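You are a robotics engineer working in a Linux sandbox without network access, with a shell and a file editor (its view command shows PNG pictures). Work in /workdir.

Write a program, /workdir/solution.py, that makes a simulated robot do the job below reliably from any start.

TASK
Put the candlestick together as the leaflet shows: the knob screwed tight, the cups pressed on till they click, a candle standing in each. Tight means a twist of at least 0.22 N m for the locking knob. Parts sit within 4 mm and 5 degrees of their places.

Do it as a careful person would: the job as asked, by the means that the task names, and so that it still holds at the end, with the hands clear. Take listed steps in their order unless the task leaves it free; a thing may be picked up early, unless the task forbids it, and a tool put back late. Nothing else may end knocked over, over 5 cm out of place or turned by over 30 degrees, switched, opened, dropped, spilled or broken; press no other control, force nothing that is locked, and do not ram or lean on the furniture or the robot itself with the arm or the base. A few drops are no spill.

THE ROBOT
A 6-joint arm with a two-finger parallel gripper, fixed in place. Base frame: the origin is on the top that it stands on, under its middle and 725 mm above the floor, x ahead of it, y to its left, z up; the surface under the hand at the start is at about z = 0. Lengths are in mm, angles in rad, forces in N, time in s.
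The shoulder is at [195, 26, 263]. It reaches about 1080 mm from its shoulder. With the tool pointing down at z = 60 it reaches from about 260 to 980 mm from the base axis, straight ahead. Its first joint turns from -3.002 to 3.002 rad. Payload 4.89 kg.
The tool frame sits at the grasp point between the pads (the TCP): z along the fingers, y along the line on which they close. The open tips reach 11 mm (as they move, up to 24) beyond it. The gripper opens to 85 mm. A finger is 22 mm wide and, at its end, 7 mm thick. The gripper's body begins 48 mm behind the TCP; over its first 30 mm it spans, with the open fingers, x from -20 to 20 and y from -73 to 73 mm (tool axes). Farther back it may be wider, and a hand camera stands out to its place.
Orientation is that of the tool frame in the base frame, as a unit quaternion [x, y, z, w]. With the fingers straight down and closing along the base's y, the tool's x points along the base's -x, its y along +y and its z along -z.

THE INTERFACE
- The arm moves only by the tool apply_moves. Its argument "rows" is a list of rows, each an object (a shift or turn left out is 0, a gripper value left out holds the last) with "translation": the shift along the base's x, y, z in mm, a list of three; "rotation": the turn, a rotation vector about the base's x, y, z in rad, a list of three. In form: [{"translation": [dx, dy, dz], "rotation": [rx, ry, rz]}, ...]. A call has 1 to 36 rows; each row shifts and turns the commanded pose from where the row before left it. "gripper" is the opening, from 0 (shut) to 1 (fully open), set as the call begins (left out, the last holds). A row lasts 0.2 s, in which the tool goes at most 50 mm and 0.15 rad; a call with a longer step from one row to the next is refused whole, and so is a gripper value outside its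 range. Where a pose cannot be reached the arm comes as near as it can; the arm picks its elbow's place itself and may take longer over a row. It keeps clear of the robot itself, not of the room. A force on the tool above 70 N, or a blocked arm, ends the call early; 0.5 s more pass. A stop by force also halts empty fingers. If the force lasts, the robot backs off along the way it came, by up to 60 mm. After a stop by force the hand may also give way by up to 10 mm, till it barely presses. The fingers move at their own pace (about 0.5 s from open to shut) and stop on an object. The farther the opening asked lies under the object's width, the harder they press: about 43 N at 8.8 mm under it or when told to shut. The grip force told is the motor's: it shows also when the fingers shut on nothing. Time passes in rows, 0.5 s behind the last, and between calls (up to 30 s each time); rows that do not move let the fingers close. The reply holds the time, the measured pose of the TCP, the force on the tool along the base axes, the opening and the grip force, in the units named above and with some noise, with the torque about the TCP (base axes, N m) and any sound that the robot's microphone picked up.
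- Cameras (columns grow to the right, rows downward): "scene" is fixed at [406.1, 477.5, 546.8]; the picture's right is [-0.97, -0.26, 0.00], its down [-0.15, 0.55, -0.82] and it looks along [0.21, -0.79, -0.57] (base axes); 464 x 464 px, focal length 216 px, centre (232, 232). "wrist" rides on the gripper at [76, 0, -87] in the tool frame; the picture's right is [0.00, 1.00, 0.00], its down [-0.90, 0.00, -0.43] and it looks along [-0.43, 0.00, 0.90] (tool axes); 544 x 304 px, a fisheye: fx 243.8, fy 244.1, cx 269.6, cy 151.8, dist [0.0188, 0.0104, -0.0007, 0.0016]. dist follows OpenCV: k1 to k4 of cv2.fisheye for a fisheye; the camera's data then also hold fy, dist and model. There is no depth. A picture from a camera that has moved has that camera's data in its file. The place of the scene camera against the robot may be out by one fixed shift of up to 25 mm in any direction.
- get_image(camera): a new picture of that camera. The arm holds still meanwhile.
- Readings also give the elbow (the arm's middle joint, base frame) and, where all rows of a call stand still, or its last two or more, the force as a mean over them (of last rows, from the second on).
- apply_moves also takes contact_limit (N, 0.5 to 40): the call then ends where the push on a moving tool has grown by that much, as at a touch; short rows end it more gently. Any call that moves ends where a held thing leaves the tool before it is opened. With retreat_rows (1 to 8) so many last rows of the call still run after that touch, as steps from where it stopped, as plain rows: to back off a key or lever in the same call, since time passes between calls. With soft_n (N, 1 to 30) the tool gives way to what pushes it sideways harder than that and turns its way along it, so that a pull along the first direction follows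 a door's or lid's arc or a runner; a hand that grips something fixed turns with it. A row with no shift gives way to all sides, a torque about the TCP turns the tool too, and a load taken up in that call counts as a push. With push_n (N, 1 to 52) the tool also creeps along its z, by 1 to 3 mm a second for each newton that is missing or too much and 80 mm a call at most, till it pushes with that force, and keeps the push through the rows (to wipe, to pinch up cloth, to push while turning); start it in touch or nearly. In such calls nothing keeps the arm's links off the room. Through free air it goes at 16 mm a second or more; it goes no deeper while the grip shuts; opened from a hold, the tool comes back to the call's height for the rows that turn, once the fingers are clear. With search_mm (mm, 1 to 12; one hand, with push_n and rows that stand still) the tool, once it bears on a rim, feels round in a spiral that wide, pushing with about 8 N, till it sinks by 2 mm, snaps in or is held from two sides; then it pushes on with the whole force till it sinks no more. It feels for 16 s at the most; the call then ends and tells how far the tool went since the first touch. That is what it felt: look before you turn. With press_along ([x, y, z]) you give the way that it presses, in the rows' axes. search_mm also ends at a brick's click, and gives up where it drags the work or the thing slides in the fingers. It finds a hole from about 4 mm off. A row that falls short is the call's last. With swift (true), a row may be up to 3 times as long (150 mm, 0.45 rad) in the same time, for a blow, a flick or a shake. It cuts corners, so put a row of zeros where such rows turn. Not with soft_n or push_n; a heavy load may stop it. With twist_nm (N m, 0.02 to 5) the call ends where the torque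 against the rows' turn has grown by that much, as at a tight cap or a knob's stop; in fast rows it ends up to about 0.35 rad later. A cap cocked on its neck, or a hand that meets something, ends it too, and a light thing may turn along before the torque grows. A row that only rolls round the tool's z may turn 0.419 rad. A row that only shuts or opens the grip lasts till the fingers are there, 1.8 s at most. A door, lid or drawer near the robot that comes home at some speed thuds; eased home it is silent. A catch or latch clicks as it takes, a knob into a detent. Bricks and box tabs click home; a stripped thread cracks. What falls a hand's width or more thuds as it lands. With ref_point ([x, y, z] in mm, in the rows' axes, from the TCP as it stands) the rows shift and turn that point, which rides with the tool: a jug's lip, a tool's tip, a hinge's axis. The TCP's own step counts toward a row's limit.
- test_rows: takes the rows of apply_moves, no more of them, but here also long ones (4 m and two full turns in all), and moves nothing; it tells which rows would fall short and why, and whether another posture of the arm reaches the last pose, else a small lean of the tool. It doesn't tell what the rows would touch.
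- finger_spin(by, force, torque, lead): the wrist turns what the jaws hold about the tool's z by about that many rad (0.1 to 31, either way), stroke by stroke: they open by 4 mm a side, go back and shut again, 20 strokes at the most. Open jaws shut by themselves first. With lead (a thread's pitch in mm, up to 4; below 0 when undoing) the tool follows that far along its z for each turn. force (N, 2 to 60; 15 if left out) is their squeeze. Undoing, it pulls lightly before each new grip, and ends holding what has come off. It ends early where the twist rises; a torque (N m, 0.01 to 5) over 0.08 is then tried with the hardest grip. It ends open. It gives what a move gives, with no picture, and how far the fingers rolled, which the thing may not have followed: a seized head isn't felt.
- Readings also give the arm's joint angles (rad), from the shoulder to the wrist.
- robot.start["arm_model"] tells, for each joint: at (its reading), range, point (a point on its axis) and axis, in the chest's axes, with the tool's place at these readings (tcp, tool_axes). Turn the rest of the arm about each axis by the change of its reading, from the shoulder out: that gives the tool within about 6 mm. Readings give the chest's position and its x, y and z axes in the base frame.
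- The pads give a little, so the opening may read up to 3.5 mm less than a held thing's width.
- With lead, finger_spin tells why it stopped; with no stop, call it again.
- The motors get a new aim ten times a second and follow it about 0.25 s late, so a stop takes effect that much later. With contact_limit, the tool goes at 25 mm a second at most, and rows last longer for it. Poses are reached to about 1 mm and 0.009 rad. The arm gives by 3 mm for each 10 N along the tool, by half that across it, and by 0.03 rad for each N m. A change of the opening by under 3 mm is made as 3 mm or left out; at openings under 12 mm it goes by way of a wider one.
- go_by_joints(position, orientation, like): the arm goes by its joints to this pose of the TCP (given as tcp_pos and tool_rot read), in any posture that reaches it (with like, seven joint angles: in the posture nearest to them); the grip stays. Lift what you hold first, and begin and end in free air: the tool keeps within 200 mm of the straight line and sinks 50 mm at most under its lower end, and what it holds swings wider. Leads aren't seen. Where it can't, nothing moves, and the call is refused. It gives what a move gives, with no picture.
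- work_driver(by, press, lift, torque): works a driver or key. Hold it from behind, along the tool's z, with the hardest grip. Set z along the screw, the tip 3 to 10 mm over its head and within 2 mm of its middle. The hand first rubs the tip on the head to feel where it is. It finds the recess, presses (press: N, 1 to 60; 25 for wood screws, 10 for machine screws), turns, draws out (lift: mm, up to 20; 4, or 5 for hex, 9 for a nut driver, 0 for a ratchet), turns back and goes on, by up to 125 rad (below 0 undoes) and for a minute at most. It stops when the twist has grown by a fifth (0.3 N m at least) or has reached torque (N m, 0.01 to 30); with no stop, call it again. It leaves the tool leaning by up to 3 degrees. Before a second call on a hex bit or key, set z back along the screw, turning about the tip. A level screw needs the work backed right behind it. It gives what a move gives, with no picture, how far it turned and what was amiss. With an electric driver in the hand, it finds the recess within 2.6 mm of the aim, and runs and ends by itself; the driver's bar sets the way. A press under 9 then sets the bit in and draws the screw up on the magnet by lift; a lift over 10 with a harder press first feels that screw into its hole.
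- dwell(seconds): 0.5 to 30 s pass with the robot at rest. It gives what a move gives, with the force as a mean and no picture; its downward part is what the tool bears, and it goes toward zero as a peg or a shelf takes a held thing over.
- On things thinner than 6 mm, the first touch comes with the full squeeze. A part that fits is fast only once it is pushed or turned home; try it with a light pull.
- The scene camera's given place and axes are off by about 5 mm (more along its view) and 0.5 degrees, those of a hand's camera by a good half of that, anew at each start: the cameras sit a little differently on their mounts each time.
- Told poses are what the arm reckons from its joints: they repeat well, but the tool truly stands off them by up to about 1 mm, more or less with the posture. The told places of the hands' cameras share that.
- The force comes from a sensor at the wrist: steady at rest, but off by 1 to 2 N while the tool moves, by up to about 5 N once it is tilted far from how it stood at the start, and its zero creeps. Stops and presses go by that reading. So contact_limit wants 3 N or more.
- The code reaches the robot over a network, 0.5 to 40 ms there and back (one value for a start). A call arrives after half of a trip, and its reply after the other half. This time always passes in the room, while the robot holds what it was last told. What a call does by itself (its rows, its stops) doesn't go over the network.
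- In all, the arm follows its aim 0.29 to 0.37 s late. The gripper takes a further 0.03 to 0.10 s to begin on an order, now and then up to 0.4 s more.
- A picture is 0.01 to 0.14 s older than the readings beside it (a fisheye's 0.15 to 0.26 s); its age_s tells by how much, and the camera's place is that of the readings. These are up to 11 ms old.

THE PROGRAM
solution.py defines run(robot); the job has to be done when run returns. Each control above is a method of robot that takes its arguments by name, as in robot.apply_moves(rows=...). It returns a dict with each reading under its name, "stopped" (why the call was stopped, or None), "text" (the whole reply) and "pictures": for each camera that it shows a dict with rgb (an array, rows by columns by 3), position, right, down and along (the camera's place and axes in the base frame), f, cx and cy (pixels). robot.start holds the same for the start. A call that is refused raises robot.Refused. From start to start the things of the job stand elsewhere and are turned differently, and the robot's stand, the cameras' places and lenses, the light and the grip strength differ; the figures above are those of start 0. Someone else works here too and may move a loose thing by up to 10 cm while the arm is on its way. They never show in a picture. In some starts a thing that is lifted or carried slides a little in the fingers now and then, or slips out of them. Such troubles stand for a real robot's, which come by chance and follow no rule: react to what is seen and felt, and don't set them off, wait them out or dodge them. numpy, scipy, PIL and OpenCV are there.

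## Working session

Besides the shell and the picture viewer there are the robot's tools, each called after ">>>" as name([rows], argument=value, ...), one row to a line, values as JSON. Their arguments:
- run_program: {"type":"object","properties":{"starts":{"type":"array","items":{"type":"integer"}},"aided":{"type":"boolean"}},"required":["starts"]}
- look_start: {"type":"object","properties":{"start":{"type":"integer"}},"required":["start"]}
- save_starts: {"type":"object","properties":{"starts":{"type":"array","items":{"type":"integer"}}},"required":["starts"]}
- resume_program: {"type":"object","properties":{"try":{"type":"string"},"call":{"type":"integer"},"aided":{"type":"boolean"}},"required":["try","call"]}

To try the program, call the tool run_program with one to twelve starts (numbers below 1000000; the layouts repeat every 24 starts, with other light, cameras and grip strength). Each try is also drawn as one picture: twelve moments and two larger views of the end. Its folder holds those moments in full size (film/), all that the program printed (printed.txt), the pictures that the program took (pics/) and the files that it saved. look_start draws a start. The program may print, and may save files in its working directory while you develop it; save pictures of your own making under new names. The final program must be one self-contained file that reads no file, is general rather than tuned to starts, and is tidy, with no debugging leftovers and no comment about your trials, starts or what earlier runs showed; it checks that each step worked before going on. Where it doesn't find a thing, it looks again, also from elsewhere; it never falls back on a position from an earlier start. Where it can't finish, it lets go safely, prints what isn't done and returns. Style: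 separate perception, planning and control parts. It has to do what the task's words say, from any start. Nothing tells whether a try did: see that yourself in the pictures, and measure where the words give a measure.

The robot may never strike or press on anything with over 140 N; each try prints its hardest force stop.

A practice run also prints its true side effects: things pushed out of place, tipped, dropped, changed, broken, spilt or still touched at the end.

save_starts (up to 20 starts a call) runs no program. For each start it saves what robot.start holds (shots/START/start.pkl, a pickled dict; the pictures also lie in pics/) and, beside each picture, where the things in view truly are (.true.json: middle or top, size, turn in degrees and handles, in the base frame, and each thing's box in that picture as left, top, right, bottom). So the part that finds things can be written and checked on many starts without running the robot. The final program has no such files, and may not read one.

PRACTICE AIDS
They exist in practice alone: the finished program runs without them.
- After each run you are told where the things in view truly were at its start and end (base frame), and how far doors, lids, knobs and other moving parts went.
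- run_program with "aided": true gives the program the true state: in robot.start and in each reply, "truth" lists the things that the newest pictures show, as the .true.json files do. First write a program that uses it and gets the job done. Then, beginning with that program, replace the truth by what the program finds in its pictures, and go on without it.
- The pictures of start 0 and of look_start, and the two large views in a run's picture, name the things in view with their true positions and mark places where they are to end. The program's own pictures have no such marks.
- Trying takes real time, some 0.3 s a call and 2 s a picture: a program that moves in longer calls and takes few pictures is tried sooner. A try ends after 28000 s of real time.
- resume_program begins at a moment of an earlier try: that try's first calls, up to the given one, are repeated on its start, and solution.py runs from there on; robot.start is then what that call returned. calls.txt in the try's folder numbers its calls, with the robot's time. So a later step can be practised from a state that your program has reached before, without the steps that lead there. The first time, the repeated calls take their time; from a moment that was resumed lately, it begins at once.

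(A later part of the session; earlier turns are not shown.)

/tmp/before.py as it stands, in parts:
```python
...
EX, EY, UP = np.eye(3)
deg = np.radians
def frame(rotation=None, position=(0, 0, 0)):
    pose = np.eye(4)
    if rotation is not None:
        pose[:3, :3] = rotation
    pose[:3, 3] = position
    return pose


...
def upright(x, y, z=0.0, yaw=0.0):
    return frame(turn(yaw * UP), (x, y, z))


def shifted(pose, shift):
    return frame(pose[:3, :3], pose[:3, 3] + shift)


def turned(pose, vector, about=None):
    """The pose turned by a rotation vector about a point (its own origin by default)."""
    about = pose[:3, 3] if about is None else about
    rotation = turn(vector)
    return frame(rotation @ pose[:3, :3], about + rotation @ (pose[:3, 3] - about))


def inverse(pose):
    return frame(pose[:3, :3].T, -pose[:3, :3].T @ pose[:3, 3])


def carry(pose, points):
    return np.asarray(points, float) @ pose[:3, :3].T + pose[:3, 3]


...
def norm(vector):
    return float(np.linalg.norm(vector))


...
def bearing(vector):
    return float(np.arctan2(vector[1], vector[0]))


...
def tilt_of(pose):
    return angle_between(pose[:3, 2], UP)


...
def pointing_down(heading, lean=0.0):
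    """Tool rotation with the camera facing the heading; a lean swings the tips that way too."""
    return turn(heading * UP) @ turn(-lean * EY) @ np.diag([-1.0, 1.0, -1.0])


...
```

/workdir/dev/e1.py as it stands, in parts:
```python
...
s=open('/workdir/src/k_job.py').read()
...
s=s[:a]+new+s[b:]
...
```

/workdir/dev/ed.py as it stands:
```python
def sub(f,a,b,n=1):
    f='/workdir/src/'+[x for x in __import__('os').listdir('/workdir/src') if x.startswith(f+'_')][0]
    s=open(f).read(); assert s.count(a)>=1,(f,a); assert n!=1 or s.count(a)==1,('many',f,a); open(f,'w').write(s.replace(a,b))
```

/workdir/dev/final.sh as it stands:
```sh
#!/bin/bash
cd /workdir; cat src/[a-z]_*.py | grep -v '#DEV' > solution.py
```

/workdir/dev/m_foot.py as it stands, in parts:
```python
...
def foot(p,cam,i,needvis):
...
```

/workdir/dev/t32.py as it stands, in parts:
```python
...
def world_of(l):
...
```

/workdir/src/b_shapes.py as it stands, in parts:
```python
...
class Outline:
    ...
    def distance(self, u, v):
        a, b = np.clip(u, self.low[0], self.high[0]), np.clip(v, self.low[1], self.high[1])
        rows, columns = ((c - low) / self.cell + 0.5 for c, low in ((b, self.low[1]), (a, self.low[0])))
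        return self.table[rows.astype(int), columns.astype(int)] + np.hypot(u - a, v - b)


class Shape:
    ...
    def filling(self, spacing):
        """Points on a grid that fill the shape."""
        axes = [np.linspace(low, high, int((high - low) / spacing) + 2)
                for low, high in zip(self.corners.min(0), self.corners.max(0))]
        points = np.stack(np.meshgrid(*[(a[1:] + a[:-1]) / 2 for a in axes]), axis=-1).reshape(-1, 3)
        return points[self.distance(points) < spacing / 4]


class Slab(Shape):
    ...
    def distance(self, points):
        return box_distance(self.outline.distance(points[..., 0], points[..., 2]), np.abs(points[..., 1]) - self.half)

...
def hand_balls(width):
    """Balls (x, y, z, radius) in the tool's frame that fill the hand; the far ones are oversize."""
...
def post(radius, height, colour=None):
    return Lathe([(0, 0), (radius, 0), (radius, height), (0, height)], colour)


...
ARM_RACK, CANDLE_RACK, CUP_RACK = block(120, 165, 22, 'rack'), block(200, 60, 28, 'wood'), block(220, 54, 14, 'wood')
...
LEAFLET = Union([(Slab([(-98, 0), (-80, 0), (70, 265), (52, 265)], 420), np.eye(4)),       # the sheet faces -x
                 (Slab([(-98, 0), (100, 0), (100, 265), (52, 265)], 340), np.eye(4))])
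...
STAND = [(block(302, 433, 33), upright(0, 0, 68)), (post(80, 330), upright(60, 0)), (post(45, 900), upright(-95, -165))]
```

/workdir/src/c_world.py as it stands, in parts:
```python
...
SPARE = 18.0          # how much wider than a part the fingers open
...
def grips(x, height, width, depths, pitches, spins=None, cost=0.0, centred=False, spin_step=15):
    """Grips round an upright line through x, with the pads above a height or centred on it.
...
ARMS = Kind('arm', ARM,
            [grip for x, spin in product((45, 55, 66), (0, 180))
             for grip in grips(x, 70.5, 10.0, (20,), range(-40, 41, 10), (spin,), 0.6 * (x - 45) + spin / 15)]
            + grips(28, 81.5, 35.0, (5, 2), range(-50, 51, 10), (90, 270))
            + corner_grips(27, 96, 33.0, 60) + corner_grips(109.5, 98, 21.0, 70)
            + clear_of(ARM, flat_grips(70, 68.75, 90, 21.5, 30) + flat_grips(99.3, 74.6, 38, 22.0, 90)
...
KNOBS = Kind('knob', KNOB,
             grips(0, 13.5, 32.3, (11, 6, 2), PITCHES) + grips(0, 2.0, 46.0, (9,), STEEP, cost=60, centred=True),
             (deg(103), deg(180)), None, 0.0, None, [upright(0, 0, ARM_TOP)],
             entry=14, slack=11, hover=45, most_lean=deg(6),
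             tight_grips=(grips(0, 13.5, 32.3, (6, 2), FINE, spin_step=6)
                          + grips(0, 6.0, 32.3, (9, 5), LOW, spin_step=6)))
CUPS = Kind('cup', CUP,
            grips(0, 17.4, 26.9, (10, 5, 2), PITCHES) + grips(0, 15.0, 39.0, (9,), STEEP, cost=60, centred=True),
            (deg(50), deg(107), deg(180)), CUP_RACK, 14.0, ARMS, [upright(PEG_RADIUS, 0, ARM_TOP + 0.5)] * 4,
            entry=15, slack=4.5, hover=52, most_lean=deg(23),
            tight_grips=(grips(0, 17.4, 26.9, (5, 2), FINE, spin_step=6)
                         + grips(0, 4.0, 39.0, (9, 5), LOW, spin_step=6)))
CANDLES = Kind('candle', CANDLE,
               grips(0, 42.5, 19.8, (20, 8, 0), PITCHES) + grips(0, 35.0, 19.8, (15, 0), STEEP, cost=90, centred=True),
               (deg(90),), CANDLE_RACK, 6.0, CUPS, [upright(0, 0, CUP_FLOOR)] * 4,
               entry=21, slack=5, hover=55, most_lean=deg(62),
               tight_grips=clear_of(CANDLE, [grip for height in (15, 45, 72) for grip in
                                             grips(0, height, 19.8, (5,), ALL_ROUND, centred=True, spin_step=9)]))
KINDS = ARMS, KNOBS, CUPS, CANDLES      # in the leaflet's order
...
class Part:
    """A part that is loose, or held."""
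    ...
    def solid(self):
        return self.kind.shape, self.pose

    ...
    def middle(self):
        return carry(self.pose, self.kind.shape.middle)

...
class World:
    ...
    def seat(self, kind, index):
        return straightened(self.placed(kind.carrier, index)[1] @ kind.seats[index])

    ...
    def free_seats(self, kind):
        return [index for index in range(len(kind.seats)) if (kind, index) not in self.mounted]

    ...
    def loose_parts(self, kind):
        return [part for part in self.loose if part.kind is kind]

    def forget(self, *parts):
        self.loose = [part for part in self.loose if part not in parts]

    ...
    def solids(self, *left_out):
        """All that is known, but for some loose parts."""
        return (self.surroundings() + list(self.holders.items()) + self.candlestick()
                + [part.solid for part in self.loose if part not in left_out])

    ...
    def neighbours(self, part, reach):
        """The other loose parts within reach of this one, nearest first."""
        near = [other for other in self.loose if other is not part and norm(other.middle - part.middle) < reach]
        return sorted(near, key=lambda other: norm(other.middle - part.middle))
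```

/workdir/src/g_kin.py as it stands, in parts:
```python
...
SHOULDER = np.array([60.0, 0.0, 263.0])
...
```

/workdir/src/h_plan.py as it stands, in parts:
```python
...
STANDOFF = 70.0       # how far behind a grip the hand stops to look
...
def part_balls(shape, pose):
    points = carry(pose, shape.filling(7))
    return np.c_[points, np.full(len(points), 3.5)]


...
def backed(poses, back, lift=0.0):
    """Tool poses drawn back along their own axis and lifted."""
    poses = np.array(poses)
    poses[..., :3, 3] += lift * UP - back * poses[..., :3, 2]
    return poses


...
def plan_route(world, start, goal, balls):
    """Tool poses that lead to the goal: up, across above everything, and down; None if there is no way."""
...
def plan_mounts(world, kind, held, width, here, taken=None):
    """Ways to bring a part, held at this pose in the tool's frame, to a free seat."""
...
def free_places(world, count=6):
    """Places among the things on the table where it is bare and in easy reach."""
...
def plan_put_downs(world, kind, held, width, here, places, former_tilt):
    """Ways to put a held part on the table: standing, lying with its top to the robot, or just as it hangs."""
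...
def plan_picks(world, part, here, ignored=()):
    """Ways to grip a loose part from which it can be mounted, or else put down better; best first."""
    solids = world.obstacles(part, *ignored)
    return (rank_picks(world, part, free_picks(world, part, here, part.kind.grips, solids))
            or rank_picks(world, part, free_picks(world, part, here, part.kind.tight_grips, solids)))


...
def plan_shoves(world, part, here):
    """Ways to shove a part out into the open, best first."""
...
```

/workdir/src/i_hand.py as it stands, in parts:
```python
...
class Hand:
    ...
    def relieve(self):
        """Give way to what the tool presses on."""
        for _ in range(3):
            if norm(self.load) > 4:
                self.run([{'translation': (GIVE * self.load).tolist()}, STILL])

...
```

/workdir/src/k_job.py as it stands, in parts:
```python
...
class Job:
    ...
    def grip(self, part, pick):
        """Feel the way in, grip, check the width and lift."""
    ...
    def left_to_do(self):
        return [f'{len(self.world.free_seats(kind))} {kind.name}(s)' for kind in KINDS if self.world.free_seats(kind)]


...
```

```bash
cd /workdir/dev; cat > t60.py <<'EOF'
from t32 import *
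for l in range(24):
    w=world_of(l)
    if w.foot is None: print(l,'nofoot'); continue
    pol=lambda p:f'{norm((p-SHOULDER)[:2]):.0f}/{np.degrees(bearing(p-SHOULDER)):.0f}'
    rng=lambda k:(lambda P:f'{len(P)}:{min(norm((p.middle-SHOULDER)[:2]) for p in P):.0f}-{max(norm((p.middle-SHOULDER)[:2]) for p in P):.0f}/{min(np.degrees(bearing(p.middle-SHOULDER)) for p in P):.0f}..{max(np.degrees(bearing(p.middle-SHOULDER)) for p in P):.0f}' if P else '-')(w.loose_parts(k))
    L=w.fixtures[LEAFLET]
    gap=lambda p:min(s.distance(carry(inverse(P),carry(p.pose,p.kind.shape.filling(4)))).min() for s,P in w.solids(p))
    g=[round(gap(p)) for p in w.loose if p.kind in (KNOBS,CUPS)]
    print(l,'F',pol(w.foot[:3,3]),'A',rng(ARMS),'C',rng(CANDLES),'K',rng(KNOBS),'U',rng(CUPS),'L',pol(L[:3,3]),'F-L %.0f'%LEAFLET.distance(carry(inverse(L),w.foot[None,:3,3]))[0],'F-S %.0f'%STAND[0][0].distance(carry(inverse(STAND[0][1]),w.foot[None,:3,3]+80*UP))[0],g,len(w.holders))
EOF
python3 t60.py
```

```text
0 F 355/-24 A 4:260-331/11..31 C 4:574-721/-13..-11 K 1:495-495/-33..-33 U 4:558-796/-33..-0 L 615/17 F-L 323 F-S 233 [45, 42, 141, 42, 55] 1
1 F 622/-71 A 4:751-872/-78..-75 C 4:250-396/-79..-73 K 1:954-954/-87..-87 U 3:178-447/-53..-36 L 530/-103 F-L 235 F-S 388 [35, 37, 37, 111] 2
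2 F 557/-32 A 4:690-812/-16..-14 C 4:360-469/-61..-46 K 1:766-766/-34..-34 U 4:424-534/-76..-14 L 770/-49 F-L 184 F-S 388 [80, 86, 43, 52, 29] 2
3 F 490/-52 A 4:295-354/-36..-16 C 4:642-790/-65..-63 K 1:379-379/-68..-68 U 4:533-781/-81..-75 L 729/-41 F-L 144 F-S 271 [38, 2, 49, 35, 68] 3
4 F 378/-53 A 4:303-314/-26..-3 C 4:544-675/-64..-57 K 1:454-454/-81..-81 U 3:361-758/-86..-61 L 642/-35 F-L 199 F-S 162 [36, 61, 12, 58] 3
5 F 505/-63 A 4:273-342/-48..-29 C 4:663-796/-67..-61 K 1:270-270/-1..-1 U 3:472-794/-86..-75 L 541/-37 F-L 106 F-S 272 [6, 69, 69, 87] 3
6 F 556/14 A 4:718-794/21..28 C 4:326-424/-26..-9 K 1:479-479/30..30 U 3:227-443/-39..18 L 699/-7 F-L 154 F-S 448 [43, 29, 76, 62] 2
7 F 452/-54 A 4:314-340/-38..-16 C 4:647-779/-64..-58 K 1:402-402/-76..-76 U 4:349-824/-86..-68 L 622/-34 F-L 153 F-S 230 [67, 41, 24, 47, 39] 2
8 F 618/-28 A 4:725-851/-20..-19 C 4:417-542/-57..-46 K 1:401-401/-14..-14 U 4:270-631/-73..-18 L 789/-46 F-L 182 F-S 461 [44, 29, 50, 44, 46] 2
9 F 467/-6 A 4:763-885/-22..-20 C 4:391-498/-58..-44 K 1:588-588/-30..-30 U 4:211-672/-79..-29 L 734/-48 F-L 403 F-S 374 [48, 67, 76, 75, 45] 1
10 F 302/-34 A 4:358-372/17..37 C 4:628-755/-19..-12 K 1:312-312/52..52 U 2:523-696/-18..-7 L 622/20 F-L 410 F-S 159 [4, 41, 52] 2
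11 F 560/-29 A 4:664-789/-18..-17 C 4:396-477/-56..-39 K 1:404-404/-6..-6 U 4:294-646/-66..-18 L 783/-44 F-L 178 F-S 403 [69, 30, 32, 40, 95] 2
12 F 598/-77 A 4:772-886/-80..-76 C 4:259-388/-74..-60 K 1:548-548/-58..-58 U 4:186-481/-85..-41 L 671/-97 F-L 121 F-S 368 [43, 37, 42, 8, 35] 2
13 F 473/-0 A 4:269-295/17..43 C 4:647-797/-17..-16 K 1:443-443/27..27 U 4:400-641/-32..-16 L 697/12 F-L 152 F-S 382 [33, 44, 44, 12, 48] 3
14 F 434/-78 A 4:325-376/-44..-25 C 4:589-704/-68..-59 K 1:331-331/-64..-64 U 4:566-841/-84..-76 L 727/-47 F-L 310 F-S 208 [33, 42, 2, 33, 43] 3
15 F 605/-35 A 4:728-854/-23..-23 C 4:347-402/-82..-61 K 1:510-510/-21..-21 U 4:269-476/-86..-28 L 687/-63 F-L 152 F-S 424 [66, 62, 36, 50, 74] 3
16 F 359/-45 A 4:353-379/-18..1 C 4:586-688/-64..-54 K 1:267-267/-69..-69 U 4:446-741/-81..-46 L 634/-27 F-L 215 F-S 166 [121, 103, 39, 116, 37] 2
17 F 430/-68 A 4:302-310/-49..-25 C 4:667-796/-72..-66 K 1:459-459/-92..-92 U 4:531-743/-88..-59 L 560/-30 F-L 240 F-S 195 [41, 19, 43, 62, 40] 2
18 F 529/-29 A 4:762-841/-34..-27 C 4:409-470/-75..-57 K 1:610-610/-41..-41 U 4:377-555/-69..-35 L 803/-50 F-L 261 F-S 373 [34, 17, 20, 32, 50] 2
19 F 537/-29 A 4:737-815/-17..-10 C 4:422-453/-69..-50 K 1:449-449/-9..-9 U 4:236-561/-80..-17 L 742/-50 F-L 214 F-S 383 [33, 5, 61, 61, 30] 3
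20 F 554/-10 A 4:713-838/-14..-14 C 4:379-497/-61..-49 K 1:533-533/-26..-26 U 4:290-555/-77..-33 L 740/-49 F-L 368 F-S 454 [50, 30, 33, 30, 32] 3
21 F 449/-50 A 4:281-344/-23..-2 C 4:616-759/-66..-63 K 1:245-245/-53..-53 U 4:306-842/-78..-57 L 654/-36 F-L 146 F-S 235 [52, 77, 52, 2, 53] 3
22 F 570/-12 A 4:777-894/-28..-25 C 4:395-502/-67..-54 K 1:632-632/-35..-35 U 4:267-521/-77..-26 L 756/-48 F-L 342 F-S 466 [38, 46, 46, 17, 79] 2
23 F 449/-63 A 4:385-392/-37..-19 C 4:691-824/-67..-61 K 1:573-573/-65..-65 U 4:575-931/-81..-66 L 733/-45 F-L 197 F-S 215 [45, 45, 59, 56, 32] 2
```

```bash
cd /workdir/dev; cat > t61.py <<'EOF'
# synthetic layouts: can every part be fetched and mounted?
from t32 import *
import copy
WS={}
def base(l):
    if l not in WS:
        w=world_of(l)
        for k,R in ((ARMS,ARM_RACK),(CANDLES,CANDLE_RACK)):
            P=w.loose_parts(k)
            if R not in w.holders:
                m=np.mean([p.middle for p in P],0); far=max(P,key=lambda p:norm(p.middle-m))
                w.holders[R]=upright(m[0],m[1],0,bearing(far.middle-m)+(np.pi/2 if k is ARMS else 0))
        WS[l]=w
    return WS[l]
def gap(solid,solids):
    pts=carry(solid[1],solid[0].filling(8))
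    return min(s.distance(carry(inverse(P),pts)).min() for s,P in solids)
def ok_place(w,p,lo=245,hi=930): return lo<norm((p-SHOULDER)[:2])<hi and bearing(p-SHOULDER)>deg(-90) and w.beyond.distance(p)>60
def synth(seed):
    b=base(seed%24); rng=np.random.default_rng(seed)
    while True:
        w=copy.copy(b); w.mounted={}; w.loose=[]; w.holders={}
        w.foot=upright(*(b.foot[:2,3]+rng.uniform(-70,70,2)),0,rng.uniform(0,7)); f=w.foot[:3,3]
        if not ok_place(w,f,300,640) or min(s.distance(carry(inverse(P),f[None]+80*UP))[0]-m for (s,P),m in ((STAND[0],155),((LEAFLET,w.fixtures[LEAFLET]),150)))<0: continue
        zone=(post(95,100),w.foot); good=True
        for R,k in ((ARM_RACK,ARMS),(CANDLE_RACK,CANDLES),(CUP_RACK,None)):
            if R not in b.holders: continue
            for _ in range(60):
                c=b.holders[R][:3,3]; a=rng.uniform(-.5,.5)*UP; d=np.r_[rng.uniform(-60,60,2),0]
                P=shifted(turned(b.holders[R],a,c),d); parts=[Part(k,shifted(turned(p.pose,a,c),d)) for p in b.loose_parts(k)]
                if gap((R,P),w.solids()+[zone])>25 and all(ok_place(w,p.middle,250,895) for p in parts): break
            else: good=False; break
            w.holders[R]=P; w.loose+=parts
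        if not good: continue
        for k in (KNOBS,CUPS):
            P=b.loose_parts(k)
            for i in range(len(k.seats)):
                for _ in range(200):
                    p=Part(k,upright(*(P[i%len(P)].middle[:2]+rng.uniform(-110,110,2))))
                    if ok_place(w,p.middle,180,955) and gap(p.solid,w.solids()+[zone])>rng.choice([6,20,30,30]) and STAND[0][0].distance(carry(inverse(STAND[0][1]),p.middle[None]*[1,1,0]+80*UP))[0]>22: w.loose.append(p); break
        if len(w.loose)==13: return w
def check(seed):
    w=synth(seed); here=frame(pointing_down(0),(450,-200,300)); out=[]
    for k in KINDS:
        todo=sorted(w.loose_parts(k),key=lambda p:norm(p.middle-w.foot[:3,3]))
        for p in todo:
            P=plan_picks(w,p,here)
            n=next((n for n,b in enumerate(P[:40]) if plan_route(w,here,backed(b.tool,STANDOFF),hand_balls(round(b.grip.width+SPARE)))),-1)
            i=None
            if n<0:
                near=w.neighbours(p,150)
                how='noroute' if P else 'neigh' if near and plan_picks(w,p,here,near) else 'shove' if plan_shoves(w,p,here) else 'NONE'
                out.append(f'{k.name} {how} {p.middle[:2].round()}'); w.forget(p)
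            else:
                b=P[n]; w.forget(p); held=inverse(b.grip.pose); M=plan_mounts(w,k,held,b.grip.width,b.tool)
                if not M:
                    M=plan_put_downs(w,k,held,b.grip.width,b.tool,free_places(w),tilt_of(p.pose)); out.append(f'{k.name} down {p.middle[:2].round()}')
                    q=Part(k,upright(450,-150)); 
                    if not any(plan_mounts(w,k,inverse(g.pose),g.width,here) for g in k.grips[::5]): out.append(f'{k.name} UNMOUNTABLE {w.free_seats(k)} foot {w.foot[:2,3].round()}')
                balls=np.vstack([hand_balls(round(b.grip.width)),part_balls(k.shape,held)])
                n=next((n for n,m in enumerate(M[:40]) if plan_route(w,backed(b.tool,40,b.lift),backed(m.tool,0,k.hover),balls)),-1)
                if n<0: out.append(f'{k.name} NOCARRY {p.middle[:2].round()}')
                else: here=backed(M[n].tool,STANDOFF); i=M[n].index
            i=w.free_seats(k)[0] if i is None else i
            w.mounted[k,i]=inverse(w.foot)@w.seat(k,i)
    return seed,out
if __name__=='__main__':
    from multiprocessing import Pool
    with Pool(2) as p:
        n=0
        for s,o in p.imap_unordered(check,range(int(sys.argv[1]),int(sys.argv[2]))):
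            n+=1
            if o: print(s,s%24,o,flush=True)
    print('done',n)
EOF
export OMP_NUM_THREADS=1 OPENBLAS_NUM_THREADS=1; time timeout 560 python3 t61.py 0 96
```

```text
4 4 ['knob down [ 100. -346.]']
5 5 ['knob down [316. -70.]']
7 7 ['knob down [  85. -307.]']
11 11 ['knob down [357.  33.]']
12 12 ['cup down [ 180. -145.]', 'cup down [242. -36.]']
21 21 ['knob down [ 206. -185.]']
24 0 ['arm down [289. 144.]']
25 1 ['knob down [ 147. -940.]']
29 5 ['knob down [291.  -6.]']
31 7 ['arm down [383. -35.]']
real	9m20.021s
user	0m1.186s
sys	0m0.112s
```

```bash
cd /workdir/dev; pkill -f t61.py; sed -i 's/^    while True:$/    for _try in range(150):/; s/^    w=synth(seed); here=/    w=synth(seed)\n    if w is None: return seed,["nosynth"]\n    here=/' t61.py; export OMP_NUM_THREADS=1 OPENBLAS_NUM_THREADS=1; nohup python3 t61.py 32 272 > /tmp/t61.out 2>&1 &
sleep 570; cat /tmp/t61.out
```

```text
38 14 ['knob down [ 196. -195.]']
45 21 ['knob down [ 256. -190.]']
49 1 ['cup down [ 179. -136.]']
53 5 ['knob down [302. -49.]']
61 13 ['knob down [559. 278.]']
63 15 ['cup down [ 200. -116.]']
64 16 ['knob down [ 195. -236.]']
69 21 ['knob down [ 301. -125.]']
68 20 ['cup down [  67. -246.]']
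```

```bash
cd /workdir/dev; python3 - <<'EOF'
from ed import sub
sub('k',"""        self.missing = None         # a part that has to be looked for
""","""        self.missing = None         # a part that has to be looked for
        self.knob_twist = 0.0
        self.clicks = 0
""")
sub('k',"""            if hand.clicked:
                return True
""","""            if hand.clicked:
                self.clicks += 1
                return True
""")
sub('k',"""            if firm_steps == 3:
                hand.relieve()
""","""            if firm_steps == 3:
                self.knob_twist = hand.twist
                hand.relieve()
""")
sub('k',"""    def left_to_do(self):
        return [f'{len(self.world.free_seats(kind))} {kind.name}(s)' for kind in KINDS if self.world.free_seats(kind)]
""","""    def report(self):
        left = [f'{len(self.world.free_seats(kind))} {kind.name}(s)' for kind in KINDS if self.world.free_seats(kind)]
        if left:
            return f'Not mounted: {", ".join(left)}.'
        return f'The candlestick is put together: the knob took {self.knob_twist:.2f} N m, {self.clicks} cups clicked.'
""")
sub('k',"""    left = job.left_to_do()
    print(f'Not mounted: {", ".join(left)}.' if left else 'The candlestick is put together.')""","""    print(job.report())""")
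EOF
tail -22 ../src/k_job.py; sleep 500; cat /tmp/t61.out
```

```text
            if self.hand.held:
                self.attempt(step)
        self.persist(self.withdraw, 'the hand could not be taken clear')

    def report(self):
        left = [f'{len(self.world.free_seats(kind))} {kind.name}(s)' for kind in KINDS if self.world.free_seats(kind)]
        if left:
            return f'Not mounted: {", ".join(left)}.'
        return f'The candlestick is put together: the knob took {self.knob_twist:.2f} N m, {self.clicks} cups clicked.'


def run(robot):
    """Do the job, take the hand clear, and tell what is left undone."""
    robot = spy(robot)  #DEV
    job = Job(robot)
    for step in (job.run, job.finish):
        try:
            step()
        except Exception as error:      # whatever it is, the hand should still let go and come clear
            print(f'Stopped: {error}.')
            import traceback; traceback.print_exc()  #DEV
    print(job.report())
38 14 ['knob down [ 196. -195.]']
45 21 ['knob down [ 256. -190.]']
49 1 ['cup down [ 179. -136.]']
53 5 ['knob down [302. -49.]']
61 13 ['knob down [559. 278.]']
63 15 ['cup down [ 200. -116.]']
64 16 ['knob down [ 195. -236.]']
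69 21 ['knob down [ 301. -125.]']
68 20 ['cup down [  67. -246.]']
73 1 ['knob down [ 156. -912.]']
75 3 ['knob down [ 166. -254.]']
76 4 ['knob down [  93. -341.]']
77 5 ['knob down [261.  51.]']
93 21 ['arm down [428.  50.]', 'cup NONE [ 549. -577.]']
97 1 ['knob down [ 117. -932.]']
99 3 ['knob down [ 169. -255.]']
101 5 ['knob down [250.  83.]']
105 9 ['cup down [ 181. -136.]']
107 11 ['cup down [247. -13.]']
```

```bash
sleep 575; grep -v "^[0-9]* [0-9]* \[\('[a-z]* down [^']*',\? \?\)*\]$" /tmp/t61.out; tail -1 /tmp/t61.out
```

```text
93 21 ['arm down [428.  50.]', 'cup NONE [ 549. -577.]']
149 5 ['knob down [267.  62.]']
```

```bash
sleep 575; grep -v "^[0-9]* [0-9]* \[\('[a-z]* down [^']*',\? \?\)*\]$" /tmp/t61.out; tail -1 /tmp/t61.out
```

```text
93 21 ['arm down [428.  50.]', 'cup NONE [ 549. -577.]']
185 17 ['knob down [ 112. -515.]']
```

```bash
sleep 575; grep -v "^[0-9]* [0-9]* \[\('[a-z]* down [^']*',\? \?\)*\]$" /tmp/t61.out; tail -1 /tmp/t61.out
```

```text
93 21 ['arm down [428.  50.]', 'cup NONE [ 549. -577.]']
230 14 ['arm down [ 323. -130.]', 'arm down [311. -89.]', 'cup down [ 246. -904.]', 'cup UNMOUNTABLE [2] foot [  81. -423.]']
232 16 ['knob down [ 141. -258.]']
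```

```bash
pgrep -f t61.py; grep -v "^[0-9]* [0-9]* \[\('[a-z]* down [^']*',\? \?\)*\]$" /tmp/t61.out; tail -1 /tmp/t61.out; cd /workdir; cmp solution.py bak/solution_041.py && echo same as 041; diff <(cat src/[a-z]_*.py | grep -v '#DEV') solution.py
```

```text
93 21 ['arm down [428.  50.]', 'cup NONE [ 549. -577.]']
230 14 ['arm down [ 323. -130.]', 'arm down [311. -89.]', 'cup down [ 246. -904.]', 'cup UNMOUNTABLE [2] foot [  81. -423.]']
done 240
done 240
same as 041
2048,2049d2047
<         self.knob_twist = 0.0
<         self.clicks = 0
2293d2290
<                 self.clicks += 1
2355d2351
<                 self.knob_twist = hand.twist
2409,2413c2405,2406
<     def report(self):
<         left = [f'{len(self.world.free_seats(kind))} {kind.name}(s)' for kind in KINDS if self.world.free_seats(kind)]
<         if left:
<             return f'Not mounted: {", ".join(left)}.'
<         return f'The candlestick is put together: the knob took {self.knob_twist:.2f} N m, {self.clicks} cups clicked.'
---
>     def left_to_do(self):
>         return [f'{len(self.world.free_seats(kind))} {kind.name}(s)' for kind in KINDS if self.world.free_seats(kind)]
2424c2417,2418
<     print(job.report())
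---
>     left = job.left_to_do()
>     print(f'Not mounted: {", ".join(left)}.' if left else 'The candlestick is put together.')
```

```bash
cd /workdir; dev/final.sh; awk 'length>120' solution.py; grep -n "DEV\|note(\|spy\|open(\|pickle" solution.py; python3 -B -c "import solution; print('ok')"; cp solution.py bak/solution_042.py; cp -r src bak/src_j
```

```text
ok
```

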